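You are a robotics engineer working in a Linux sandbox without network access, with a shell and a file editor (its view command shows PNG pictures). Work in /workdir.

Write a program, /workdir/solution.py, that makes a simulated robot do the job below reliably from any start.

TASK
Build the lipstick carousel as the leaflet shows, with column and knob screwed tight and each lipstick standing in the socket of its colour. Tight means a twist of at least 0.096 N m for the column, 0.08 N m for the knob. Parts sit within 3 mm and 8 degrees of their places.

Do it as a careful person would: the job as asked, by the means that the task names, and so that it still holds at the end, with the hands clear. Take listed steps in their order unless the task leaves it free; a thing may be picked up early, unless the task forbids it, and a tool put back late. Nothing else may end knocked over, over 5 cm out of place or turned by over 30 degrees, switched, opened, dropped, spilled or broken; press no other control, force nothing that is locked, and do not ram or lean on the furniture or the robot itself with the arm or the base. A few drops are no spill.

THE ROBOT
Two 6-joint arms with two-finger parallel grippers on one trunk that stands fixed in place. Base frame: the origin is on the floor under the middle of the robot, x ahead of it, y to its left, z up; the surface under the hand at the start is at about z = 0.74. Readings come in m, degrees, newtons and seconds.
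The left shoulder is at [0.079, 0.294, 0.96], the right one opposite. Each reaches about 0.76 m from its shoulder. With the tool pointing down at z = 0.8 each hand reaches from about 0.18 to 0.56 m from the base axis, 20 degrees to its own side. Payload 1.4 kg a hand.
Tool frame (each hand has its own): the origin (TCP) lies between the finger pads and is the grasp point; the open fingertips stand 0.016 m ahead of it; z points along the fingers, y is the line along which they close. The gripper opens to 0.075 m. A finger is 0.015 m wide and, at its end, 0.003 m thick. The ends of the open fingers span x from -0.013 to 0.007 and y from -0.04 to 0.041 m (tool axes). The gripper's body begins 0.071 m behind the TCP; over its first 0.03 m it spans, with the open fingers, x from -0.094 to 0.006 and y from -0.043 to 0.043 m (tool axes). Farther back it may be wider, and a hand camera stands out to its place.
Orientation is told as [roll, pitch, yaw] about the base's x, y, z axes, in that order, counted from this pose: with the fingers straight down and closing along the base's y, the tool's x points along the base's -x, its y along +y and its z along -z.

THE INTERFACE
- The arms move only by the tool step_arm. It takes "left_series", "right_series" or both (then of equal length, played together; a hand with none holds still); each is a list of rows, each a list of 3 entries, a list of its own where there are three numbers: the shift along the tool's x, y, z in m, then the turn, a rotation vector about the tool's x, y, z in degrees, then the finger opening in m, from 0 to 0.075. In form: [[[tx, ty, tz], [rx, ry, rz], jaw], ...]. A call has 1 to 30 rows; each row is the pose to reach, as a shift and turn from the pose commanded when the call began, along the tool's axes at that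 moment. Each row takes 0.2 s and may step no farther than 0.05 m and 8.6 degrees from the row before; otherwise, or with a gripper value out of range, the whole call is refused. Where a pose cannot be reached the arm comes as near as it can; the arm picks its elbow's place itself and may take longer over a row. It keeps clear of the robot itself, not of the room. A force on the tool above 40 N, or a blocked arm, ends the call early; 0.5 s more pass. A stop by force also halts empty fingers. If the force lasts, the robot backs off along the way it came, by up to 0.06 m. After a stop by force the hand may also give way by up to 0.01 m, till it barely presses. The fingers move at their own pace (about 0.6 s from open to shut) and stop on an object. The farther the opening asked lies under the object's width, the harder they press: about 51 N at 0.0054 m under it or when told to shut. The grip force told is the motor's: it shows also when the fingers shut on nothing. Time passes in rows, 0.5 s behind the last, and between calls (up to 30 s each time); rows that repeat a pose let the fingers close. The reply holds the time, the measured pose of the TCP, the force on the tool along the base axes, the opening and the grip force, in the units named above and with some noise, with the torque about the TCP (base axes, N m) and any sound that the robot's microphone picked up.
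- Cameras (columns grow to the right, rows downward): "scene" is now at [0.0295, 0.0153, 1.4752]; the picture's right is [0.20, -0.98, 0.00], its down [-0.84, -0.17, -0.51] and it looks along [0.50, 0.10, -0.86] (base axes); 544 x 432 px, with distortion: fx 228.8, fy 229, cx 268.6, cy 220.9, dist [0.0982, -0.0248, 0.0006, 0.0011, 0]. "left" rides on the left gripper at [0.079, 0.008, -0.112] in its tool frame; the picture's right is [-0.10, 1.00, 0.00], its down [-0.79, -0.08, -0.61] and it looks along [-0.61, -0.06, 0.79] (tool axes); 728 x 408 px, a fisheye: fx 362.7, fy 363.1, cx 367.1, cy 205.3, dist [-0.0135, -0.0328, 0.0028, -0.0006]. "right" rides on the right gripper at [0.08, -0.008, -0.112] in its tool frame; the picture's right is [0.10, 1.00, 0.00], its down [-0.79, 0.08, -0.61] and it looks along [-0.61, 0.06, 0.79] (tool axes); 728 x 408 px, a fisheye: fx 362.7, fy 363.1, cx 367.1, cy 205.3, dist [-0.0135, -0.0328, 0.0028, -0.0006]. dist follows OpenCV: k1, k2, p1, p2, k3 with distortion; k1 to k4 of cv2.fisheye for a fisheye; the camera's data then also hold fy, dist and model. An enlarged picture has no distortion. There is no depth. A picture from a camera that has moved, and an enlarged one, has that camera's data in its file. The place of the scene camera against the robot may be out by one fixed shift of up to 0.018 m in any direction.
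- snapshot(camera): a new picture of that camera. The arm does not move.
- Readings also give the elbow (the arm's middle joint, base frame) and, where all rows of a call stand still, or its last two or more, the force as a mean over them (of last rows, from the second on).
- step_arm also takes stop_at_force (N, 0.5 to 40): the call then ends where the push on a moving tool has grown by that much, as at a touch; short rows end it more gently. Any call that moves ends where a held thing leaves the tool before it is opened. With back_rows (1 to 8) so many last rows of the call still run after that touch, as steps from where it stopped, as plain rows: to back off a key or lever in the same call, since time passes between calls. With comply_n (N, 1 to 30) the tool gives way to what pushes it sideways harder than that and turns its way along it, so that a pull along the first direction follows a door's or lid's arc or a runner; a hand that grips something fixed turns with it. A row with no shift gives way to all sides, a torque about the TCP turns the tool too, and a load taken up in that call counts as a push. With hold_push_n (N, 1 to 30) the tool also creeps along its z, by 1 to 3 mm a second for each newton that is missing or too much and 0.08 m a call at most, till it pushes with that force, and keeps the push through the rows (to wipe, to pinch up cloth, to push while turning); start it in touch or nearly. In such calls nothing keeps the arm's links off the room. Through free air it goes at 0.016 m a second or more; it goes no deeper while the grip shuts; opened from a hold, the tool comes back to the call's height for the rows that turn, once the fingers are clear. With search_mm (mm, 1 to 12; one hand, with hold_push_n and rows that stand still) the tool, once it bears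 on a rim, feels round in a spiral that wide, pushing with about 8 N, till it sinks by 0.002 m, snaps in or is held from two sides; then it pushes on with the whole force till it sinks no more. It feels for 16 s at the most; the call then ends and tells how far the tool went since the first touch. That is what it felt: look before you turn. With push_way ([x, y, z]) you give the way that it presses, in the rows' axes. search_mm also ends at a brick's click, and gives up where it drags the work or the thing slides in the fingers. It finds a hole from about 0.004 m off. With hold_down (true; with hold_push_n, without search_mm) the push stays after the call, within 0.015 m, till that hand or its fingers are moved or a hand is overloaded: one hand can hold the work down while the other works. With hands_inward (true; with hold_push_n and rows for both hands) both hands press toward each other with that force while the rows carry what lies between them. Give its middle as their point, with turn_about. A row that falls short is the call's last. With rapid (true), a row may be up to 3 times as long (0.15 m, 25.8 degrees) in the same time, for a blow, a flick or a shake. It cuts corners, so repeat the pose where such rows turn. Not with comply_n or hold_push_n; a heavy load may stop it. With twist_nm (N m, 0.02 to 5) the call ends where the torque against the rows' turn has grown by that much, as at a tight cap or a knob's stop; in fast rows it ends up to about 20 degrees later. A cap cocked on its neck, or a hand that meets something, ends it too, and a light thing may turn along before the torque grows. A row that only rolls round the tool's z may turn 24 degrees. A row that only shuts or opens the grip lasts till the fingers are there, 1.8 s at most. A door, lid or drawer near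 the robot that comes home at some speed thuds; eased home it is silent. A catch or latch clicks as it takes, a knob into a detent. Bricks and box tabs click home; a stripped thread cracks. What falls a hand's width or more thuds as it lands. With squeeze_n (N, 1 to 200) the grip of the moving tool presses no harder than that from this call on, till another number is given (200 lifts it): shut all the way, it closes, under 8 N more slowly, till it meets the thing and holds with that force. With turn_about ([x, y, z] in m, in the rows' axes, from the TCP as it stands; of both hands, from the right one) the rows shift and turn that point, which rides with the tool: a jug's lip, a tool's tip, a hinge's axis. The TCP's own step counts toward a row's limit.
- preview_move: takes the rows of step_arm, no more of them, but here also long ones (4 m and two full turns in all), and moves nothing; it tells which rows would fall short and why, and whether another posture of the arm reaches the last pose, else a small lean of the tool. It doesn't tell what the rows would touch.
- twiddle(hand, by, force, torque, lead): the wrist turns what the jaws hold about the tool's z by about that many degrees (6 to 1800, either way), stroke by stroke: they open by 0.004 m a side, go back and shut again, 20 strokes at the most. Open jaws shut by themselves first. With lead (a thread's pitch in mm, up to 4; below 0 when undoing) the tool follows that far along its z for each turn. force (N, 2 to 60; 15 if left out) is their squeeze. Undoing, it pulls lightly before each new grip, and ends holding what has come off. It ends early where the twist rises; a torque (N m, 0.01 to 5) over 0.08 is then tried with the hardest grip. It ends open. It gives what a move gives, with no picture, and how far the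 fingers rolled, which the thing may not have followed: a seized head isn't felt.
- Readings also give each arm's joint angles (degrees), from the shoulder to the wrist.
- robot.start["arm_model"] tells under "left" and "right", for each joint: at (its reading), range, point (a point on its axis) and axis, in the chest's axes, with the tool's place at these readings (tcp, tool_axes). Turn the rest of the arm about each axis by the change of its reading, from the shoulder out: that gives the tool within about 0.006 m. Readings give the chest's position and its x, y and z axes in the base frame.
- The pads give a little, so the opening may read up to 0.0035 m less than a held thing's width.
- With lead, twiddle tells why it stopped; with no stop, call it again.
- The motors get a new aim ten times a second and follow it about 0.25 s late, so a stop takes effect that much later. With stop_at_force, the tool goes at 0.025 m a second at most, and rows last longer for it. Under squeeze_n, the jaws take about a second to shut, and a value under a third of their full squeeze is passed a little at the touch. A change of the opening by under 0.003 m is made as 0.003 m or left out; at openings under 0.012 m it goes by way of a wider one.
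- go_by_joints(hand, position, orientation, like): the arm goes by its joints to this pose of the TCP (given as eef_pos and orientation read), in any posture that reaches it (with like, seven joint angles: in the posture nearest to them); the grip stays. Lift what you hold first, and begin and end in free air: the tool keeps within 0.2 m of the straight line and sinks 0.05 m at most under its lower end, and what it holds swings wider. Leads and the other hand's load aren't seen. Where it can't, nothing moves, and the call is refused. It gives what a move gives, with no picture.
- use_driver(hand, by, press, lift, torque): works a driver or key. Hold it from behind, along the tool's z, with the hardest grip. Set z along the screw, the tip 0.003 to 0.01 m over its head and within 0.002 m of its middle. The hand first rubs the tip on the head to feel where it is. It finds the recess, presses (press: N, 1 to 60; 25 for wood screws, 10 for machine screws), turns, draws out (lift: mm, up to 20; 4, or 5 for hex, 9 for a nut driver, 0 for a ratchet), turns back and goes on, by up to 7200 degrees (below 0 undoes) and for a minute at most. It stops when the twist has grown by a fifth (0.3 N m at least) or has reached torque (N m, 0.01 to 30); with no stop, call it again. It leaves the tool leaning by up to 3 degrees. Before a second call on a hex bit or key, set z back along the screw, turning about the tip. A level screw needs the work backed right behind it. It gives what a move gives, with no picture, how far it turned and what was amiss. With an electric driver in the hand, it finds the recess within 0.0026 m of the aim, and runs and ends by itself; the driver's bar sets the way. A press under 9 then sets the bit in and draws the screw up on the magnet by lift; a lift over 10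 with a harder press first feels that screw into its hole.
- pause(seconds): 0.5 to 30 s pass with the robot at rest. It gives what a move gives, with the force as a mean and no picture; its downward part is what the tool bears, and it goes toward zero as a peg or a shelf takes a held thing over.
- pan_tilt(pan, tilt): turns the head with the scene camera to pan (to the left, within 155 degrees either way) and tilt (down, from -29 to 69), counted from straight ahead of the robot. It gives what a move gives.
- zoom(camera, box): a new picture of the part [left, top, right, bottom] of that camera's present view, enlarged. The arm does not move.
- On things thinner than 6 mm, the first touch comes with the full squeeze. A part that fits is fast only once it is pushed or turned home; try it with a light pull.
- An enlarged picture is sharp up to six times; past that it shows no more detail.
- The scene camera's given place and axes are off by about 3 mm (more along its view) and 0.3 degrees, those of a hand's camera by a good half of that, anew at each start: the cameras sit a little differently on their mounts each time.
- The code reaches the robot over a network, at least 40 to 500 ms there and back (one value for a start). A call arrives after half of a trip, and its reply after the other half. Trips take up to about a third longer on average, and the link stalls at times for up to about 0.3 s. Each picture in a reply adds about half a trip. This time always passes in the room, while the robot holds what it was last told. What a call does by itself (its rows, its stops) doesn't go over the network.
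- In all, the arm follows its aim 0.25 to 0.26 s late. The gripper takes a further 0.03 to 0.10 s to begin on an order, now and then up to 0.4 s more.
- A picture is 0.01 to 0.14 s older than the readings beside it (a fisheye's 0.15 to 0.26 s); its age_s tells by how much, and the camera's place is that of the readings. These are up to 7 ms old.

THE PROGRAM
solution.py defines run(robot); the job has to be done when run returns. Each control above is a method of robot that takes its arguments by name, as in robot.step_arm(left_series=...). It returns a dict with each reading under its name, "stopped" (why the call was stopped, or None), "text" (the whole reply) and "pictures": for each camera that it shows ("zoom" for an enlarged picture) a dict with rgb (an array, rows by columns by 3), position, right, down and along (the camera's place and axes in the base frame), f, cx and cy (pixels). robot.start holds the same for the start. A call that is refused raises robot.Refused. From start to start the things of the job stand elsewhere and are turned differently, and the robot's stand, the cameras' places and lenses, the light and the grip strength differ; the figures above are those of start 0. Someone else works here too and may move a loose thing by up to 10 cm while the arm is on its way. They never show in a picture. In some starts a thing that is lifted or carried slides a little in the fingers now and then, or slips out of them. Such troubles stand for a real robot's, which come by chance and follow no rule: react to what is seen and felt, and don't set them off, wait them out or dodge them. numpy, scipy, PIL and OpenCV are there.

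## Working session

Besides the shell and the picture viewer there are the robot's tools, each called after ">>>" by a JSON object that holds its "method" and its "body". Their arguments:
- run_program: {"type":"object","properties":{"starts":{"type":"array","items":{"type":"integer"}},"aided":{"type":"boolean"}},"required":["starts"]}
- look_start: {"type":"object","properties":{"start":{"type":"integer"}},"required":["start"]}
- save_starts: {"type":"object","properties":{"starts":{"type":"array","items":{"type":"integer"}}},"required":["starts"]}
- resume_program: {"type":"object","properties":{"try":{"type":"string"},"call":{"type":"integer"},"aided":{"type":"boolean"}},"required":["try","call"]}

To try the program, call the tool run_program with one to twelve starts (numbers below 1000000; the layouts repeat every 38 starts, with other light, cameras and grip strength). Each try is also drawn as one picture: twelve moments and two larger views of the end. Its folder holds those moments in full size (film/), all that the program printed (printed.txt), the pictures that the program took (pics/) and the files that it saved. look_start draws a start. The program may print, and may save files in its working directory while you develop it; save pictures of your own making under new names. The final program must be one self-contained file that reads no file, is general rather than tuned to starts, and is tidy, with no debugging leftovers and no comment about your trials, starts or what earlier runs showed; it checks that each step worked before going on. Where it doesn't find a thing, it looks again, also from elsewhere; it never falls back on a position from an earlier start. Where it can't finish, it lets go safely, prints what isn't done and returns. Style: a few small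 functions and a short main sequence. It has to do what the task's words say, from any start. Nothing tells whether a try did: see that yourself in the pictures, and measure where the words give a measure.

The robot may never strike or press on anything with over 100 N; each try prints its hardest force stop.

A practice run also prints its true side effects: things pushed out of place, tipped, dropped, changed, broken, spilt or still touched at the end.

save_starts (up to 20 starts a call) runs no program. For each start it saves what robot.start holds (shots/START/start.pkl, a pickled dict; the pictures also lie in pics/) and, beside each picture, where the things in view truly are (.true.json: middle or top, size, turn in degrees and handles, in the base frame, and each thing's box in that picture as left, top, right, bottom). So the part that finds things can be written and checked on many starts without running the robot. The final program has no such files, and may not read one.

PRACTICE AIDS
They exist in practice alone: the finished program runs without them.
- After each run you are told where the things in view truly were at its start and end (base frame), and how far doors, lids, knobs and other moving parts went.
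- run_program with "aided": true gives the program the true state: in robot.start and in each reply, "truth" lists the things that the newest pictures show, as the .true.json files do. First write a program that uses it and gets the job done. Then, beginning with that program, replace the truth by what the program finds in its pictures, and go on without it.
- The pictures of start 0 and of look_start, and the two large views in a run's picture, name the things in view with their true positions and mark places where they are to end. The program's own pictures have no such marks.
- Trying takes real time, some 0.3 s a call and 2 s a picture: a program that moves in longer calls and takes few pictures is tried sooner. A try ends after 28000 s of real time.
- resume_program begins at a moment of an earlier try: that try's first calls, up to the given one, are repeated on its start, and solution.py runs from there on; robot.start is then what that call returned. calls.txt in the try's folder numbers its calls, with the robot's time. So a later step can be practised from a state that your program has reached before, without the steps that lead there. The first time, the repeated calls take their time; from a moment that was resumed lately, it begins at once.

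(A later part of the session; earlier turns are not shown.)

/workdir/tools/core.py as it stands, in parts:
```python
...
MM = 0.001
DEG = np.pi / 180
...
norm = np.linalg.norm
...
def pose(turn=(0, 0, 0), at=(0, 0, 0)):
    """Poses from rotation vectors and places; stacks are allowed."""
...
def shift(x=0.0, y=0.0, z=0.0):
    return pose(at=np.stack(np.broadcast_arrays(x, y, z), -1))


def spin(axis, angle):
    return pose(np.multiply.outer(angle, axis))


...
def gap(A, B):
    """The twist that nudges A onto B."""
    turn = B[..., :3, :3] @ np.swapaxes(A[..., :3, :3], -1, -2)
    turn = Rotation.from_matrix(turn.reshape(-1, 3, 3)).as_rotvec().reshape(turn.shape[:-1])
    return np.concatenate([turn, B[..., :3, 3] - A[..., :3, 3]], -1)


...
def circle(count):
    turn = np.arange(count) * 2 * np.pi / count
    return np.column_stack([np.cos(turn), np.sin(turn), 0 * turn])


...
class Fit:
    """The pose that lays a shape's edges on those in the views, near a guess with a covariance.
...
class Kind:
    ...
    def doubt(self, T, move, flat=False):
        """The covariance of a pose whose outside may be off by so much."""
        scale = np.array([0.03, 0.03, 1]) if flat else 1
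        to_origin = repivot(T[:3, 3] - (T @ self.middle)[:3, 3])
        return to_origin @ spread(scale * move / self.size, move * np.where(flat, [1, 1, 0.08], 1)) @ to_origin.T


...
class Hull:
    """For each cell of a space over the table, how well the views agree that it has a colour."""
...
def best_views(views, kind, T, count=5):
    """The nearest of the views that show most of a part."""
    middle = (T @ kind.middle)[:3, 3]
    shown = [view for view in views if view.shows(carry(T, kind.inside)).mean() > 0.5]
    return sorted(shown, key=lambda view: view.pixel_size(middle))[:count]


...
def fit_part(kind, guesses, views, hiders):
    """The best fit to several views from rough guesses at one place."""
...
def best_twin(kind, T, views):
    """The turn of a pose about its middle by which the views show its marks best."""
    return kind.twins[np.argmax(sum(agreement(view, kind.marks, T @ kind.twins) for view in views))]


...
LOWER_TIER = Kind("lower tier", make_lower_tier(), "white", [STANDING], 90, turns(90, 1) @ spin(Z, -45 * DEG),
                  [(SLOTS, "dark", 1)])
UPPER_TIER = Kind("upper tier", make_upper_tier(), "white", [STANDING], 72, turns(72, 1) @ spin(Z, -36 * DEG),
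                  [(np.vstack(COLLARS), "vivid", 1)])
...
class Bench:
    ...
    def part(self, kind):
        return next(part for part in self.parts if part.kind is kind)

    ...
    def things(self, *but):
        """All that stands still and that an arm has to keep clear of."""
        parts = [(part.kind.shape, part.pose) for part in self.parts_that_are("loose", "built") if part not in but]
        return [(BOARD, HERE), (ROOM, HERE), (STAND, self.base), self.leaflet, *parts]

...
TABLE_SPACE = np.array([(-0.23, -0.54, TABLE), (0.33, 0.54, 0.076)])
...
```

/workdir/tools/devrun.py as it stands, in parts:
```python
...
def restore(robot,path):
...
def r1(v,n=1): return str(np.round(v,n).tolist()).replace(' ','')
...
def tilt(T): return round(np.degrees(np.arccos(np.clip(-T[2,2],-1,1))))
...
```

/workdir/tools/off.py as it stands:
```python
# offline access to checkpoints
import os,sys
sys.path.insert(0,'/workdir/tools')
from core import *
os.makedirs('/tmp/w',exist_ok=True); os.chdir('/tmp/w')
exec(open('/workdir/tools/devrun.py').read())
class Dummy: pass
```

```bash
cd /workdir; cat src/35_finding.py
```

```text
# ---------------------------------------------------------------- finding the parts

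FLIP = spin(X, np.pi)
STANDING = HERE[None]
BOTH_WAYS = np.array([HERE, FLIP])
ROUND = 10


def lying(radius, count=24):
    return shift(z=radius * MM) @ spin(Z, np.arange(count) * 2 * np.pi / count) @ spin(Y, np.pi / 2)


class Kind:
    """A kind of part: its shape and colour, and its postures, the ways it may lie on a flat top.

    A turn by period degrees leaves it the same. twins are turns about its middle that leave its
    outline much the same, and marks are the coloured patches that tell them apart. leans are the
    ways it may tip within the play of a slot, and ends the ways up that it may be used.
    """

    def __init__(self, name, shape, colour, postures, period=ROUND, twins=STANDING, marks=(), leans=STANDING,
                 ends=STANDING):
        self.name, self.shape, self.colour, self.skin, self.period = name, shape, colour, shape.skin(), period
        self.middle, self.size = shift(z=shape.high[2] / 2), norm(shape.high - shape.low) / 2
        self.postures = [pose(at=carry(lies, self.middle[:3, 3]) * [-1, -1, 0]) @ lies for lies in postures]
        self.twins, self.ends = (self.middle @ some @ inv(self.middle) for some in (twins, ends))
        self.marks, self.leans = marks, leans
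        points = RANDOM.uniform(shape.low - 12 * MM, shape.high + 12 * MM, (20000, 3))
        depth = shape.distance(points)
        self.inside = points[depth < 0][:80]
        self.outside = points[(depth > 7 * MM) & (norm(points[:, :2], axis=1) > shape.high[0])][:60]

    def alike(self, T):
        """The poses that cannot be told from this one."""
        if self.period == ROUND:
            T = frame(T[:3, 2], T[:3, 3], Z)
        return np.concatenate(T @ self.ends[:, None] @ turns(360, self.period))

    def doubt(self, T, move, flat=False):
        """The covariance of a pose whose outside may be off by so much."""
        scale = np.array([0.03, 0.03, 1]) if flat else 1
        to_origin = repivot(T[:3, 3] - (T @ self.middle)[:3, 3])
        return to_origin @ spread(scale * move / self.size, move * np.where(flat, [1, 1, 0.08], 1)) @ to_origin.T


class Part:
    """A part that is "lost", "missing" after a search, "loose", "held" or "built" in.

    It is flat if it lies on a level top, and new if it has only just been found there.
    """

    def __init__(self, kind, state="lost", pose=None):
        self.kind, self.state, self.pose = kind, state, pose
        self.flat, self.new, self.alarms, self.misses = False, False, 0, 0

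    @property
    def middle(self):
        return (self.pose @ self.kind.middle)[:3, 3]


class Hull:
    """For each cell of a space over the table, how well the views agree that it has a colour."""

    STEP = 4 * MM

    def __init__(self, views, low, high, things):
        axes = [np.arange(a, b, self.STEP, np.float32) for a, b in zip(low, high)]
        self.low, self.size, self.cells = np.array(low), [len(axis) for axis in axes], grid(*axes)
        self.views, self.count, self.free = [], np.full(len(self.cells), 0.5, np.float32), True
        for view in views:
            near = np.flatnonzero(norm(self.cells - view.place[:3, 3].astype(np.float32), axis=1) < 0.42)
            pixels = view.project(self.cells[near]).astype(np.float32)
            shown = view.shows(self.cells[near], pixels)
            self.views.append((view, near[shown], pixels[shown]))
            self.count[near[shown]] += 1
        self.seen = self.count.reshape(self.size) > 1
        self.clear(things)

    def clear(self, things):
        """Leaves out the cells that known things fill."""
        self.free &= clearance(self.cells, things, 3 * MM).reshape(self.size) > 2 * MM

    def glow(self, colour):
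        glow = np.full(len(self.cells), 0.2, np.float32)
        for view, cells, pixels in self.views:
            glow[cells] += view.pick(view.likeness(colour), pixels)
        return (glow / self.count).reshape(self.size)

    def guesses(self, kind):
        """For each likely place of a kind of part, the poses that best fill the cells of its
        colour there, each with whether it lies flat. Places on the table come first."""
        glow = self.glow(kind.colour)
        unexplained = glow * self.free

        def score(poses):
            inside, outside = (ndimage.map_coordinates(
                cells, np.moveaxis((carry(poses, points) - self.low) / self.STEP, -1, 0), order=1).mean(-1)
                for cells, points in ((unexplained, kind.inside), (glow, kind.outside)))
            return inside - 0.8 * outside

        strength = ndimage.uniform_filter((unexplained * self.seen)[:, :, :12].max(2), 5)[::2, ::2]
        best = np.argsort(-strength, None)[:min(8000 // sum(map(len, kind.postures)), 9 + (strength > 0.2).sum())]
        x, y = np.array(np.unravel_index(best, strength.shape)) * 2 * self.STEP + self.low[:2, None]
        beyond = beyond_board(x, y)
        spots = np.vstack([shift(x, y, 0)[beyond < 5 * MM], shift(x, y, TABLE)[beyond > 0]])[:, None]
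        tries = [spots @ lies for lies in kind.postures]
        scores = [score(some) for some in tries]
        for spot in peaks(spots[:, 0, :3, 3], np.hstack(scores).max(1), 12, max(25 * MM, kind.size)):
            near = norm((spots - spots[spot])[:, 0, :3, 3], axis=1) < 20 * MM
            seeds = [some[near].reshape(-1, 4, 4)[marks[near].argmax()] for some, marks in zip(tries, scores)]
            seeds = np.array([climb(score, seed, kind.doubt(seed, 4 * MM, True), 5, 150) for seed in seeds])
            best = seeds[score(seeds).argmax()]
            yield [(seed, True) for seed in seeds] + [(climb(score, best, kind.doubt(best, 7 * MM), count=200), False)]
        strength = ndimage.uniform_filter(unexplained * self.seen, 4).ravel()
        for cell in self.cells[peaks(self.cells, strength, 4, 25 * MM)]:
            middles = pose(Rotation.random(600, RANDOM).as_rotvec(), RANDOM.normal(cell, kind.size / 4, (600, 3)))
            seeds = middles @ inv(kind.middle)
            yield [(climb(score, seed, kind.doubt(seed, 5 * MM), count=200), False)
                   for seed in seeds[np.argsort(-score(seeds))[:3]]]


def best_views(views, kind, T, count=5):
    """The nearest of the views that show most of a part."""
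    middle = (T @ kind.middle)[:3, 3]
    shown = [view for view in views if view.shows(carry(T, kind.inside)).mean() > 0.5]
    return sorted(shown, key=lambda view: view.pixel_size(middle))[:count]


def colour_share(kind, T, views, hiders):
    """How well the views have a part's colour where it would be in sight; 1 if hardly any would be."""
    points, matches = carry(T, kind.inside), []
    for view in views:
        shown = points[view.shows(points)]
        shown = shown[in_sight(view.place[:3, 3], shown, hiders)]
        matches += list(view.pick(view.likeness(kind.colour), view.project(shown)))
    return np.mean(matches) if len(matches) > 40 else 1


def is_gone(part, view, hiders):
    """Whether a view that should show a part plainly lacks its edges, or most of them and its colour."""
    kind, T = part.kind, part.pose
    fit = Fit(kind.shape, T, kind.doubt(T, 1.5 * MM, part.flat), [view], hiders, 3 * MM, slop=0.3 * MM)
    if view.located and fit.total > 50 and fit.share < 0.28:
        return True
    return fit.share < 0.38 and colour_share(kind, T, [view], hiders) < 0.12


def overlaps(kind, T, things):
    return (clearance(carry(T, kind.inside), things) < 0.5 * MM).mean() > 0.35


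def fit_part(kind, guesses, views, hiders):
    """The best fit to several views from rough guesses at one place."""
    views, fits = best_views(views, kind, guesses[0][0]), []
    for guess, flat in guesses if views else ():
        for reach in (5 * MM, 3 * MM) if kind.marks else (5 * MM,):
            guess = guess @ best_twin(kind, guess, views)
            fit = Fit(kind.shape, guess, kind.doubt(guess, 4 * MM, flat), views, hiders, reach, slop=0.35 * MM)
            guess = fit.pose
        ways = unit(np.array([view.place[:3, 3] for view in views]) - fit.pose[:3, 3])
        afloat = 0 if flat and fit.share > 0.75 else abs(room_for(kind.skin, fit.pose, hiders))
        fit.flat, fit.colour = flat, colour_share(kind, fit.pose, views, hiders)
        fit.merit += fit.total * (0.06 * flat - max(afloat - 1.5 * MM, 0) / (12 * MM) - max(0.45 - fit.colour, 0))
        well_seen = cdist(ways, ways).max() > 0.4 and (len(views) > 3 or flat and fit.share > 0.7)
        fit.likely = well_seen and fit.share > 0.42 and fit.colour > 0.25 and not overlaps(kind, fit.pose, hiders)
        fit.sure = fit.likely and afloat < 2.5 * MM and fit.colour > 0.38 and fit.share > 0.55
        fits.append(fit)
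    return max(fits, key=lambda fit: fit.merit, default=None)


def find_part(kind, hull, views, hiders):
    """The best fit of a kind of part anywhere in a hull, or None."""
    fits = []
    for guesses in hull.guesses(kind):
        fits += filter(None, [fit_part(kind, guesses, views, hiders)])
        if fits and fits[-1].sure and fits[-1].share > 0.75:
            break
    return max(fits, key=lambda fit: fit.merit, default=None)


def slop_for(views):
    """By how much a shape's edges may miss those in so many views, which do not quite agree."""
    return (0.2 if len(views) == 1 else 0.33) * MM


def best_twin(kind, T, views):
    """The turn of a pose about its middle by which the views show its marks best."""
    return kind.twins[np.argmax(sum(agreement(view, kind.marks, T @ kind.twins) for view in views))]


def track(kind, guess, near, far, views, hiders, enough=0.65, gain=0.15):
    """The fit within a near doubt of a guess or, if its share is not enough, a clearly better one from farther off."""
    slop = slop_for(views)
    fit = Fit(kind.shape, guess, near, views, hiders, 4 * MM, slop=slop)
    for doubt, count, enough, gain in ((far, 1500, enough, gain), (30 * far, 9000, 0.55 * enough, 0.15)):
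        if fit.share > enough or fit.total < 15:
            break
        poses = nudge(guess, RANDOM.multivariate_normal(np.zeros(6), doubt, count, method="cholesky"))
        scores = sum(contrast(view, *fit.edges_in(view, hiders)[::2], poses) for view in views)
        least = max(fit.share + gain, 0.5)
        for start in poses[peaks(carry(poses, kind.middle[:3, 3]), scores, 12, 2.5 * MM)]:
            twin = HERE if kind.period == ROUND else best_twin(kind, start, views)
            other = Fit(kind.shape, guess @ twin, near + doubt, views, hiders, 4 * MM, start @ twin, slop)
            if other.share > least and other.merit > fit.merit and not overlaps(kind, other.pose, hiders):
                fit = other
    return fit


def find_leaflet(views):
    """The leaflet's pose, or None."""
    white = np.vstack([grid([6, 14], range(-200, 201, 20), [0]), grid(range(20, 290, 20), [-204, 204], [0])]) * MM
    wood = np.vstack([grid([-8, -20], range(-200, 201, 20), [0]), grid(range(0, 130, 10), [-218, 218], [0])]) * MM

    def score(poses):
        return sum(agreement(view, [(white, "white", 0.01), (wood, "wood", 0.01)], poses) for view in views)

    x, y, yaw = grid(np.arange(0.11, 0.3, 0.014), np.arange(-0.2, 0.21, 0.04), np.arange(-24, 25, 6) * DEG).T
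    guesses = shift(x, y) @ spin(Z, yaw) @ SLOPE
    doubt = spread([0.1 * DEG, 0.3 * DEG, 3 * DEG], [8 * MM, 20 * MM, 0.5 * MM])
    guess = climb(score, guesses[score(guesses).argmax()], doubt, count=150)
    fit = Fit(LEAFLET, guess, doubt, views, reach=10 * MM)
    return fit.pose if fit.share > 0.4 else None


def turns(stop, step):
    return spin(Z, np.arange(0, stop, step) * DEG)


SLOTS = np.vstack([radius * MM * circle(4) for radius in range(24, 68, 4)]) + 13 * MM * Z
COLLARS = (np.pad(SOCKETS, ((0, 0), (0, 1)))[:, None] + 12.2 * circle(16) + 21.5 * Z) * MM
FOOT = Kind("foot", make_foot(), "white", [STANDING])
RING = Kind("bearing ring", make_ring(), "white", [STANDING])
LOWER_TIER = Kind("lower tier", make_lower_tier(), "white", [STANDING], 90, turns(90, 1) @ spin(Z, -45 * DEG),
                  [(SLOTS, "dark", 1)])
UPPER_TIER = Kind("upper tier", make_upper_tier(), "white", [STANDING], 72, turns(72, 1) @ spin(Z, -36 * DEG),
                  [(np.vstack(COLLARS), "vivid", 1)])
DIVIDER = Kind("divider", make_divider(), "rose", [turns(180, 15), lying(1.5, 12) @ spin(Z, np.pi / 2)], 180,
               leans=shift(z=5 * MM) @ spin(X, np.array([0, -5.7, 5.7]) * DEG) @ shift(z=-5 * MM), ends=BOTH_WAYS)
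COLUMN = Kind("column", make_column(), "gold", [STANDING, lying(12.5)])
KNOB = Kind("knob", make_knob(), "gold", [STANDING, shift(z=28 * MM) @ FLIP[None], lying(14, 12)])
LIPSTICKS = [Kind(colour + " lipstick", make_lipstick(colour), colour, [STANDING, lying(10)[:12]], ROUND, BOTH_WAYS,
                  [(10 * MM * circle(16) + 23 * MM * Z, colour, -1)])
             for colour in ("red", "orange", "pink", "purple", "brown")]
```

```bash
cd /workdir; cat src/30_vision.py
```

```text
# ---------------------------------------------------------------- pictures

WOOD = np.array([0.22, 0.40])
# Each colour is a patch in the plane of log(red / green) and log(green / blue): the two ends
# of its middle line and its half width.
COLOURS = {
    "wood": ((0.21, 0.38), (0.28, 0.50), 0.06),
    "board": ((-0.08, 0.06), (-0.04, 0.12), 0.05),
    "white": ((0.04, 0.07), (0.10, 0.19), 0.05),
    "gold": ((0.12, 0.40), (0.42, 1.05), 0.065),
    "rose": ((0.26, 0.04), (0.53, 0.07), 0.07),
    "red": ((0.95, 0.03), (1.60, 0.03), 0.2),
    "orange": ((0.62, 0.70), (0.74, 1.10), 0.16),
    "brown": ((0.40, 0.30), (0.56, 0.52), 0.08),
    "pink": ((0.38, -0.07), (0.62, -0.03), 0.10),
    "purple": ((0.55, -0.32), (0.82, -0.68), 0.14),
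}


class View:
    """A picture with its lens and its place. The robot's own parts are masked out."""

    def __init__(self, picture, place, cast=(0, 0)):
        self.lens = {key: value for key, value in picture.items() if key != "rgb"}
        self.rgb, self.place, self.cast = picture["rgb"], place, np.asarray(cast, np.float32)
        self.masked = np.zeros(self.rgb.shape[:2], np.uint8)
        self.fence = None
        self.maps = {}
        if picture.get("model") == "fisheye":
            cv2.circle(self.masked, (int(picture["cx"]), int(picture["cy"])), int(picture["f"] * 1.48),
                       2, int(picture["f"]))

    def project(self, points):
        x, y, z = np.moveaxis((points - self.place[:3, 3]) @ self.place[:3, :3], -1, 0)
        lens, k = self.lens, self.lens.get("dist")
        if lens.get("model") == "fisheye":
            r = np.hypot(x, y) + 1e-9
            t = np.minimum(np.arctan2(r, z), 1.3)
            scale = t * np.polyval([*k[::-1], 1], t * t) / r
            a, b = x * scale, y * scale
        else:
            a, b = x / np.maximum(z, 1e-3), y / np.maximum(z, 1e-3)
            if k is not None:
                r2 = np.minimum(a * a + b * b, 3.5)
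                scale = np.polyval([k[4], k[1], k[0], 1], r2)
                a, b = (a * scale + 2 * k[2] * a * b + k[3] * (r2 + 2 * a * a),
                        b * scale + 2 * k[3] * a * b + k[2] * (r2 + 2 * b * b))
        return np.stack([lens["f"] * a + lens["cx"], lens.get("fy", lens["f"]) * b + lens["cy"]], -1)

    def pick(self, image, pixels, outside=0, how=cv2.INTER_LINEAR):
        """The values of an image of this view's size at any array of pixel places."""
        flat = np.clip(pixels.reshape(-1, 2), -9, 9999).astype(np.float32)
        rows = np.pad(flat, ((0, 512 - len(flat) % 512), (0, 0))).reshape(-1, 512, 2)
        values = cv2.remap(image, rows, None, how, borderValue=outside)
        return values.reshape(-1, *image.shape[2:])[:len(flat)].reshape(pixels.shape[:-1] + image.shape[2:])

    def mask(self, outlines, margin, state=2):
        """Masks the convex hull of each set of points, widened by margin pixels.

        Where the state is only 1, what lies before the view's fence still shows.
        """
        covered = np.zeros_like(self.masked)
        for points in outlines:
            if ((points - self.place[:3, 3]) @ self.place[:3, 2]).max() > 0:
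                hull = cv2.convexHull(np.clip(self.project(points), -9999, 9999).round().astype(np.int32))
                cv2.fillConvexPoly(covered, hull, state)
                cv2.polylines(covered, [hull], True, state, 2 * margin + 1)
        self.masked = np.maximum(self.masked, covered)

    def shows(self, points, pixels=None):
        """Which points are in the picture and not behind the robot."""
        pixels = self.project(points) if pixels is None else pixels
        state = self.pick(self.masked, pixels, 2, cv2.INTER_NEAREST)
        if self.fence is None:
            return state == 0
        return state <= (points @ self.fence[:3] > self.fence[3])

    def pixel_size(self, point):
        return norm(point - self.place[:3, 3]) / self.lens["f"]

    def tint(self, rgb):
        log = np.log(np.maximum(rgb, 0) + 4, dtype=np.float32)
        return log[..., :2] - log[..., 1:] - self.cast

    def likeness(self, colour):
        """For each pixel, how well it has this colour, from 0 to 1."""
        if "tint" not in self.maps:
            self.maps["tint"] = self.tint(cv2.GaussianBlur(self.rgb.astype(np.float32), (0, 0), 1.0))
        if colour not in self.maps:
            if colour == "dark":
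                grey = self.rgb.mean(2, dtype=np.float32)
                self.maps[colour] = 1 - grey / (cv2.GaussianBlur(grey, (0, 0), self.lens["f"] / 45) + 1)
            elif colour == "vivid":
                self.maps[colour] = np.clip(2.5 * self.maps["tint"][..., 0] - 0.3, 0, 1)
            else:
                self.maps[colour] = likeness(self.maps["tint"], colour)
        return self.maps[colour]


def likeness(tint, colour):
    start, end, width = (np.array(value, np.float32) for value in COLOURS[colour])
    share = np.clip((tint - start) @ (end - start) / ((end - start) ** 2).sum(), 0, 1)
    off = ((tint - start - share[..., None] * (end - start)) ** 2).sum(-1) / width ** 2
    return 1 / (1 + off ** 2)


def colour_cast(picture):
    """How far a camera's colours are off, judged by the wooden table."""
    tint = View(picture, None).tint(cv2.blur(picture["rgb"], (5, 5)).astype(np.float32))
    tint = tint[picture["rgb"].mean(2) > 60] - WOOD
    cast = np.zeros(2)
    for reach in (0.14, 0.08, 0.05):
        near = norm(tint - cast, axis=1) < reach
        cast = np.median(tint[near], 0) if near.sum() > 500 else cast
    return cast


def find_edges(view, points, along, out, colours, reach):
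    """Seeks each edge across its line, within reach pixels.

    Returns the unit normals, the pixels found and which of them are plain enough to use.
    """
    pixels = view.project(points)
    tangent = unit(view.project(points + along * 1e-4) - pixels)
    normal = tangent[:, ::-1] * [1, -1]
    normal *= np.sign(((view.project(points + out * 1e-4) - pixels) * normal).sum(1))[:, None]
    stride = max(0.5, reach / 10)
    steps = np.arange(-reach - 5 * stride, reach + 5.01 * stride, stride)
    places = pixels[:, None] + steps[:, None] * normal[:, None]
    places = places + np.multiply.outer([-1, 0, 1], tangent)[:, :, None]
    rgb = view.pick(view.rgb, places, how=cv2.INTER_CUBIC).mean(0, dtype=np.float32)
    rgb = ndimage.gaussian_filter1d(rgb, 1.0, axis=1)
    level = rgb.mean((1, 2))[:, None, None] + 15
    fall = (rgb[:, 3:-5] - rgb[:, 5:-3]) / level
    tint = view.tint(rgb)
    strength, trust = norm(fall, axis=2) / 1.7, np.ones(fall.shape[:2])
    for colour in set(colours):
        rows = colours == colour
        if colour in ("bright", "dark"):
            strength[rows] = fall[rows].mean(2) * (1 if colour == "bright" else -1)
        elif colour == "vivid":
            strength[rows] = (np.ptp(rgb[rows, 3:-5], axis=2) - np.ptp(rgb[rows, 5:-3], axis=2)) / level[rows, 0]
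        elif colour == "board":
            strength[rows] = fall[rows] @ [-2.5, 1.5, 1.0]
        elif colour != "any":
            match = likeness(tint[rows], colour)
            trust[rows] = 0.1 + 0.9 * match[:, :-8] * (1 - 0.7 * match[:, 8:])
    steps, rows = steps[4:-4], np.arange(len(points))
    peak = (strength[:, 1:-1] >= strength[:, :-2]) & (strength[:, 1:-1] >= strength[:, 2:])
    score = (np.sqrt(np.maximum(strength, 0)) * trust * np.exp(-0.5 * (steps / reach) ** 2))[:, 1:-1] * peak
    best = score.argmax(1) + 1
    before, top, after = (strength[rows, best + k] for k in (-1, 0, 1))
    offset = steps[best] + stride * np.clip((before - after) / np.minimum(2 * (before + after - 2 * top), -1e-9), -1, 1)
    found = pixels + offset[:, None] * normal
    plain = (score.max(1) > 0.04) & (top > 0.025) & view.shows(points, found)
    return normal, found, plain


class Fit:
    """The pose that lays a shape's edges on those in the views, near a guess with a covariance.

    share is the part of the edges in sight that the pictures bear out, count their number, and
    info what they tell about a twist of the pose.
    """

    def __init__(self, shape, guess, doubt, views, hiders=(), reach=6 * MM, start=None, slop=0.12 * MM):
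        self.shape, self.pose, self.slop, sighted = shape, guess if start is None else start, slop, None
        for step in (1, 0.6, 0.35, 0.2, 0.1, 0):
            if sighted is None or norm(gap(sighted, self.pose) * np.repeat([0.04, 1], 3)) > 2 * MM:
                sighted = self.pose
                edges = [self.edges_in(view, hiders) for view in views]
            matches = [self.match(view, *edge, reach * step) for view, edge in zip(views, edges)]
            for _ in range(3):
                self.info, pull, self.count = map(sum, zip(*(self.weigh(*match) for match in matches)))
                self.doubt = inv(self.info + inv(doubt))
                self.pose = nudge(self.pose, self.doubt @ (pull - np.linalg.solve(doubt, gap(guess, self.pose))))
        self.total = sum(len(edge[0]) for edge in edges)
        self.share, self.merit = self.count / max(self.total, 15 + 6 * len(views)), self.count - 0.35 * self.total

    def edges_in(self, view, hiders):
        T, eye = self.pose, view.place[:3, 3]
        size = norm(T[:3, 3] - eye) / view.lens["f"]
        points, along, out, colours = self.shape.edges(carry(inv(T), eye), np.clip(5 * size, 1.2 * MM, 4 * MM))
        keep = view.shows(carry(T, points))
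        keep[keep] = in_sight(eye, carry(T, (points + 0.5 * MM * out)[keep]), [(self.shape, T), *hiders])
        return points[keep], along[keep], out[keep], colours[keep]

    def match(self, view, points, along, out, colours, reach):
        if not len(points):
            return view, points, np.zeros((0, 2)), np.zeros((0, 2)), 1.0, 1.0
        there, turn = carry(self.pose, points), self.pose[:3, :3].T
        size = np.median(norm(there - view.place[:3, 3], axis=1)) / view.lens["f"]
        noise = np.hypot(0.3, self.slop / size)
        reach = np.clip(reach / size, 5 * noise, 40)
        normal, found, plain = find_edges(view, there, along @ turn, out @ turn, colours, reach)
        return view, points[plain], normal[plain], found[plain], noise, max(1.3 * noise, reach / 5)

    def weigh(self, view, points, normal, found, noise, slack):
        there = carry(self.pose, points)
        pixels = view.project(there)
        miss = ((found - pixels) * normal).sum(1)
        slope = np.stack([((view.project(there + 1e-5 * e) - pixels) * normal).sum(1) / 1e-5 for e in (X, Y, Z)], 1)
        jacobian = np.hstack([np.cross(there - self.pose[:3, 3], slope), slope])
        weight = 1 / (1 + (miss / slack) ** 2) / slack ** 2 / (2 + len(points) / 60)
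        return (jacobian.T * weight) @ jacobian, (jacobian.T * weight) @ miss, (np.abs(miss) < 2.2 * noise).sum()


def climb(score, guess, doubt, rounds=8, count=300):
    """The pose near a guess that scores best, by drawing from a narrowing cloud of poses."""
    middle, cloud = np.zeros(6), doubt
    for _ in range(rounds):
        twists = RANDOM.multivariate_normal(middle, cloud, count, method="cholesky")
        far = (twists @ inv(doubt) * twists).sum(1)
        best = twists[np.argsort(0.002 * far - score(nudge(guess, twists)))[:count // 10]]
        cloud = 0.3 * cloud + 0.7 * (best - middle).T @ (best - middle) / len(best)
        middle = best.mean(0)
    return nudge(guess, middle)


def peaks(places, scores, count, apart):
    """The indices of the best scores whose places lie apart."""
    scores, found = scores.astype(float), []
    while len(found) < count and np.isfinite(scores).any():
        found.append(scores.argmax())
        scores[norm(places - places[found[-1]], axis=1) < apart] = -np.inf
    return found


def agreement(view, patches, poses):
    """How well, at each pose, the view has the colour of each patch (points, colour, weight)."""
    total = 0
    for points, colour, weight in patches:
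        there = carry(poses, points)
        pixels = view.project(there)
        match = view.pick(view.likeness(colour), pixels)
        total = total + weight * ((match - 0.4) * view.shows(there, pixels)).sum(-1)
    return total


def contrast(view, points, out, poses):
    """How much, at each pose, the view changes across a shape's edges."""
    if not len(points):
        return np.zeros(len(poses))
    some, image = RANDOM.permutation(len(points))[:90], np.log(cv2.blur(view.rgb, (3, 3)) + np.float32(8))
    inner, outer = (view.project(carry(poses, (points + side * out)[some]).astype(np.float32))
                    for side in (-1.3 * MM, 1.3 * MM))
    change = np.abs(view.pick(image, inner) - view.pick(image, outer)).max(-1)
    return (np.minimum(change, 0.2) * view.shows(carry(poses, points[some]), outer)).mean(-1)


def board_patches():
    """Points on and round the board with the colours that they should have."""
    flat = np.vstack([grid([-135, -112, -104, -96, -88, -65, 0, 65, 88, 96, 104, 112, 135], range(-375, 376, 25), [0]),
                      grid(range(-90, 91, 20), [-425, -402, -394, -386, -378, 378, 386, 394, 402, 425], [0])]) * MM
    on = beyond_board(*flat.T[:2]) < 0
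    top = np.vstack([flat[on], 68 * MM * circle(30), 76 * MM * circle(30)])
    top = top[BOARD.distance(top + 6 * MM * Z) > 5 * MM]
    foot = np.vstack([radius * MM * circle(30) for radius in (30, 46, 55)]) + 14 * MM * Z
    holders = np.vstack([13 * MM * circle(10) + np.r_[at, 8] * MM for at in HOLDERS])
    return [(top, "board", 1 / 300), (flat[~on] + TABLE * Z / 2, "wood", 1 / 300),
            (foot, "white", 1 / 150), (holders, "white", 1 / 200)]


BOARD_PATCHES = board_patches()


def locate_camera(view, doubt, hiders=()):
    """Corrects a view's place by the board that it shows. doubt is about the camera's own place.

    Returns what the picture told about that place, or None if it did not show the board well.
    """
    to_board = repivot(-view.place[:3, 3])
    doubt = to_board @ doubt @ to_board.T
    looseness = np.sqrt(np.trace(doubt[3:, 3:]))
    starts, least = [HERE], 30
    if looseness > 6 * MM:
        starts += [climb(lambda poses: agreement(view, BOARD_PATCHES, poses), HERE, doubt, 10) for _ in range(3)]
        least = 120
    fits = [Fit(BOARD, HERE, doubt, [view], hiders, np.clip(2 * looseness, 3 * MM, 6 * MM), start) for start in starts]
    best = max(fits, key=lambda fit: fit.count)
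    if best.share < 0.45 or best.count < least:
        return None
    view.place = inv(best.pose) @ view.place
    return to_board.T @ best.info @ to_board


def find_board(view):
    """The board's pose in the robot's frame from a view of the scene camera, or None."""
    def score(poses):
        return agreement(view, BOARD_PATCHES, poses)

    x, y, yaw = grid(np.arange(0.28, 0.7, 0.025), np.arange(-0.35, 0.36, 0.035), np.arange(-70, 71, 7) * DEG).T
    guesses = shift(x, y, 0.752) @ spin(Z, yaw)
    scores, fits = np.concatenate([score(some) for some in np.array_split(guesses, 20)]), []
    for guess in guesses[peaks(guesses[:, :3, 3], scores, 4, 0.06)]:
        guess = climb(score, guess, spread([0.3 * DEG, 0.3 * DEG, 4 * DEG], [20 * MM, 25 * MM, 10 * MM]))
        fits.append(Fit(BOARD, guess, spread([0.3 * DEG, 0.3 * DEG, 1 * DEG], 10 * MM), [view], reach=10 * MM))
    best = max(fits, key=lambda fit: fit.count * fit.share)
    foot_seen = view.shows(carry(best.pose, 60 * MM * circle(20))).mean() > 0.5
    return best.pose if best.share > 0.4 and best.count > 100 and foot_seen else None
```

```bash
cd /workdir; export PYTHONPATH=$PYTHONPATH:/workdir/tools OMP_NUM_THREADS=1; cat > tools/t_83b.py <<'EOF'
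from off import *
import core
for f in ('s46','s81','s114','s143','s172','180'):
    b=restore(Dummy(),f'/workdir/runs/041_start83/cp_{f}.pkl')
    print(f,len(b.views),[ (p.kind.name[:5],p.state[:3]) for p in b.parts if p.state!='loose'])
    p=b.part(LOWER_TIER); print('   ',p.state,p.pose is not None and (r1(p.pose[:3,3]/MM,0),180-tilt(p.pose),p.flat))
b=restore(Dummy(),f'/workdir/runs/041_start83/cp_s46.pkl')
print([(v.arm.side,v.located,r1(v.place[:3,3]/MM,0)) for v in b.views])
hull=Hull(b.views,*TABLE_SPACE,b.things())
for kind in (LOWER_TIER,UPPER_TIER):
  for guesses in hull.guesses(kind):
    for g in guesses:
        f=fit_part(kind,[g],b.views,b.things())
        if f and f.share>.2: print(kind.name,g[1],r1(f.pose[:3,3]/MM,0),180-tilt(f.pose),f'{f.share:.2f} {f.total} m{f.merit:.0f} c{f.colour:.2f}',f.likely,f.sure,len(best_views(b.views,kind,g[0])))
EOF
python tools/t_83b.py
```

```text
s46 9 [('divid', 'los'), ('divid', 'los'), ('divid', 'los'), ('divid', 'los'), ('red l', 'los'), ('orang', 'los'), ('pink ', 'los'), ('purpl', 'los'), ('brown', 'los'), ('lower', 'los'), ('upper', 'los'), ('colum', 'los'), ('knob', 'los'), ('beari', 'los'), ('foot', 'bui')]
    lost False
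s81 9 [('lower', 'los'), ('upper', 'los'), ('colum', 'los'), ('foot', 'bui')]
    lost False
s114 9 [('lower', 'los'), ('upper', 'los'), ('colum', 'los'), ('foot', 'bui')]
    lost False
s143 9 [('lower', 'los'), ('upper', 'los'), ('foot', 'bui')]
    lost False
s172 9 [('upper', 'los'), ('foot', 'bui')]
    loose ('[1.0,341.0,30.0]', 171, False)
180 0 [('foot', 'bui')]
    loose ('[1.0,341.0,30.0]', 171, False)
[('right', True, '[20.0,-93.0,256.0]'), ('right', True, '[1.0,-248.0,256.0]'), ('right', True, '[-3.0,-427.0,258.0]'), ('right', True, '[52.0,-299.0,254.0]'), ('left', True, '[-237.0,68.0,257.0]'), ('left', True, '[-167.0,9.0,232.0]'), ('left', True, '[-300.0,255.0,279.0]'), ('left', True, '[-258.0,359.0,185.0]'), ('left', False, '[-166.0,182.0,196.0]')]
lower tier True [7.0,346.0,1.0] 0 0.25 1976 m-87 c0.95 False False 5
lower tier True [-173.0,-356.0,-11.0] 0 0.21 29 m-8 c1.00 False False 2
lower tier False [-168.0,-356.0,-7.0] 1 0.26 22 m-9 c1.00 False False 2
lower tier True [-186.0,-261.0,-11.0] 0 0.22 353 m-184 c0.00 False False 2
lower tier False [-185.0,-289.0,-4.0] 5 0.26 212 m-21 c1.00 False False 2
lower tier False [-7.0,12.0,40.0] 155 0.24 269 m-136 c0.72 False False 5
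lower tier False [-19.0,1.0,34.0] 158 0.24 260 m-144 c0.66 False False 5
lower tier False [-11.0,339.0,32.0] 171 0.42 244 m18 c0.94 True False 5
upper tier False [110.0,-319.0,3.0] 5 0.23 704 m-140 c0.48 False False 3
upper tier False [-113.0,-364.0,4.0] 10 0.30 17 m2 c1.00 False False 2
upper tier False [-2.0,-9.0,35.0] 156 0.26 217 m-115 c0.82 False False 5
upper tier False [-36.0,339.0,38.0] 142 0.20 229 m-109 c0.83 False False 5
```

```bash
cd /workdir; export PYTHONPATH=$PYTHONPATH:/workdir/tools OMP_NUM_THREADS=1; grep -n "def draw" -A22 tools/dev.py; grep -n "def sheet" -A14 tools/dev.py; cat > tools/t_83c.py <<'EOF'
from off import *
import dev
b=restore(Dummy(),f'/workdir/runs/041_start83/cp_s46.pkl')
T=shift(-.001,.344,0)@spin(Z,(-24+45)*DEG)
V=best_views(b.views,LOWER_TIER,T)
for v in V:
    f=Fit(LOWER_TIER.shape,T,LOWER_TIER.doubt(T,4*MM,True),[v],b.things(),5*MM,slop=.35*MM)
    print(v.arm.side,v.located,r1(v.place[:3,3]/MM,0),f.share,f.total,r1(gap(T,f.pose)*U))
f=Fit(LOWER_TIER.shape,T,LOWER_TIER.doubt(T,4*MM,True),V,b.things(),5*MM,slop=.35*MM); print(f.share,f.total,r1(gap(T,f.pose)*U))
EOF
python tools/t_83c.py
```

```text
10:def draw(view,things,sc=1,im=None,hiders=(),col=(0,255,0),gamma=0.7):
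11-    if im is None:
12-        im=cv2.resize((255*(view.rgb/255.)**gamma).astype(np.uint8),None,fx=sc,fy=sc,interpolation=cv2.INTER_CUBIC)
13-    for shape,T in things:
14-        f=Fit.__new__(Fit); f.shape=shape; f.pose=T
15-        P=f.edges_in(view,hiders)[0]
16-        for u in view.project(carry(T,P)): cv2.circle(im,tuple(np.round(((u+0.5)*sc-0.5)*16).astype(int).tolist()),12,col,-1,cv2.LINE_AA,4)
17-    return im
18-def sheet(ims,cols,out='/workdir/view/a.png'):
19-    h=max(i.shape[0] for i in ims); w=max(i.shape[1] for i in ims); rows=-(-len(ims)//cols); M=np.zeros((rows*h,cols*w,3),np.uint8)
20-    for k,i in enumerate(ims): M[k//cols*h:k//cols*h+i.shape[0],k%cols*w:k%cols*w+i.shape[1]]=i
21-    cv2.imwrite(out,M[:,:,::-1])
22-def section(view,c,half,z0,z1,k=10,axis=Z,step=5):
23-    c=np.array(c,float)*MM; u=unit(np.cross(axis,view.place[:3,3]-c))
24-    zs=np.arange(z1,z0,-1/k); rs=np.arange(-half,half,1/k)
25-    P=c+rs[None,:,None]*MM*u+zs[:,None,None]*MM*axis
26-    im=view.pick(view.rgb,view.project(P),how=cv2.INTER_CUBIC).astype(np.float32); im=(255*np.clip(im/np.percentile(im,99.5),0,1)**0.8).astype(np.uint8)
27-    for z in range(int(np.ceil(z0/step)*step),int(z1),step):
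28-        r=min(int(round((z1-z)*k)),len(zs)-1); im[r,::5]=(0,255,255); cv2.putText(im,str(z),(0,r),0,0.4,(0,255,255))
29-    for x in range(int(np.ceil(-half/step)*step),int(half),step):
30-        q=int(round((x+half)*k)); im[::5,q]=(0,255,255); cv2.putText(im,str(x),(q,10),0,0.35,(0,255,255))
31-    return im
32-def calibrate(make,p0,groups,prior,rounds=4,reach=4,sig=2.0,hiders=lambda g:()):
18:def sheet(ims,cols,out='/workdir/view/a.png'):
19-    h=max(i.shape[0] for i in ims); w=max(i.shape[1] for i in ims); rows=-(-len(ims)//cols); M=np.zeros((rows*h,cols*w,3),np.uint8)
20-    for k,i in enumerate(ims): M[k//cols*h:k//cols*h+i.shape[0],k%cols*w:k%cols*w+i.shape[1]]=i
21-    cv2.imwrite(out,M[:,:,::-1])
22-def section(view,c,half,z0,z1,k=10,axis=Z,step=5):
23-    c=np.array(c,float)*MM; u=unit(np.cross(axis,view.place[:3,3]-c))
24-    zs=np.arange(z1,z0,-1/k); rs=np.arange(-half,half,1/k)
25-    P=c+rs[None,:,None]*MM*u+zs[:,None,None]*MM*axis
26-    im=view.pick(view.rgb,view.project(P),how=cv2.INTER_CUBIC).astype(np.float32); im=(255*np.clip(im/np.percentile(im,99.5),0,1)**0.8).astype(np.uint8)
27-    for z in range(int(np.ceil(z0/step)*step),int(z1),step):
28-        r=min(int(round((z1-z)*k)),len(zs)-1); im[r,::5]=(0,255,255); cv2.putText(im,str(z),(0,r),0,0.4,(0,255,255))
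29-    for x in range(int(np.ceil(-half/step)*step),int(half),step):
30-        q=int(round((x+half)*k)); im[::5,q]=(0,255,255); cv2.putText(im,str(x),(q,10),0,0.35,(0,255,255))
31-    return im
32-def calibrate(make,p0,groups,prior,rounds=4,reach=4,sig=2.0,hiders=lambda g:()):
left False [-166.0,182.0,196.0] 0.4020100502512563 398 [0.0,0.0,-0.1,2.8,1.7,0.0]
left True [-258.0,359.0,185.0] 0.8870636550308009 487 [-0.0,-0.0,-0.3,0.2,-0.4,-0.0]
left True [-300.0,255.0,279.0] 0.8057742782152231 381 [0.0,-0.0,-0.4,0.1,-0.3,0.0]
left True [-167.0,9.0,232.0] 0.7716346153846154 416 [-0.0,-0.0,0.1,-0.4,0.2,-0.0]
right True [20.0,-93.0,256.0] 0.8184438040345822 347 [-0.0,-0.0,-0.0,-0.4,-0.0,-0.0]
0.7122337790985637 2019 [-0.0,-0.0,-0.2,-0.3,-0.3,0.3]
```

```bash
cd /workdir; export PYTHONPATH=$PYTHONPATH:/workdir/tools OMP_NUM_THREADS=1; cat > tools/t_basin.py <<'EOF'
from off import *
import glob,time
rng=np.random.default_rng(0)
res=collections.defaultdict(list); tm=collections.Counter()
def seq(kind,guess,V,H,reaches,dd):
    for r in reaches:
        guess=guess@best_twin(kind,guess,V)
        f=Fit(kind.shape,guess,kind.doubt(guess,max(dd*r,4)*MM,True),V,H,r*MM,slop=.35*MM); guess=f.pose
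    return f
for d in sorted(glob.glob('/workdir/runs/04[01]*')+glob.glob('/workdir/runs/039*'))[::2]:
    S=sorted(glob.glob(d+'/cp_s*.pkl'),key=lambda f:int(f.split('cp_s')[1][:-4]))
    C=sorted(glob.glob(d+'/cp_[0-9]*.pkl'),key=lambda f:int(f.split('cp_')[1][:-4]))
    if not S: continue
    b=restore(Dummy(),S[0]); c=restore(Dummy(),C[1]); H=b.things()
    for kind in (LOWER_TIER,UPPER_TIER):
        p=c.part(kind)
        if not p.flat: continue
        V=best_views(b.views,kind,p.pose)
        for off in (6,9,13):
          for k in range(2):
            g=shift(*(off*MM*circle(36)[rng.integers(36)]))@p.pose@spin(Z,rng.uniform(0,6))
            for name,(reaches,dd) in {'now':((5,3),0),'10':((10,5,3),.8),'16':((16,5,3),.8),'16b':((16,8,3),.8)}.items():
                t=time.process_time(); f=seq(kind,g,V,H,reaches,dd); tm[name]+=time.process_time()-t
                res[kind.name,off,name].append(norm((f.pose-p.pose)[:3,3])<1.5*MM and f.share>.5)
for k in sorted(res): print(k,np.mean(res[k]).round(2),len(res[k]))
print(tm)
EOF
timeout 550 python tools/t_basin.py
```

```text
('lower tier', 6, '10') 1.0 10
('lower tier', 6, '16') 1.0 10
('lower tier', 6, '16b') 1.0 10
('lower tier', 6, 'now') 0.8 10
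('lower tier', 9, '10') 1.0 10
('lower tier', 9, '16') 1.0 10
('lower tier', 9, '16b') 1.0 10
('lower tier', 9, 'now') 0.8 10
('lower tier', 13, '10') 0.8 10
('lower tier', 13, '16') 1.0 10
('lower tier', 13, '16b') 1.0 10
('lower tier', 13, 'now') 0.0 10
('upper tier', 6, '10') 1.0 6
('upper tier', 6, '16') 1.0 6
('upper tier', 6, '16b') 1.0 6
('upper tier', 6, 'now') 1.0 6
('upper tier', 9, '10') 1.0 6
('upper tier', 9, '16') 1.0 6
('upper tier', 9, '16b') 1.0 6
('upper tier', 9, 'now') 0.67 6
('upper tier', 13, '10') 0.0 6
('upper tier', 13, '16') 0.67 6
('upper tier', 13, '16b') 0.67 6
('upper tier', 13, 'now') 0.0 6
Counter({'16b': 20.912072965000007, '10': 20.776651183999967, '16': 20.758836045000024, 'now': 14.764236144999984})
```

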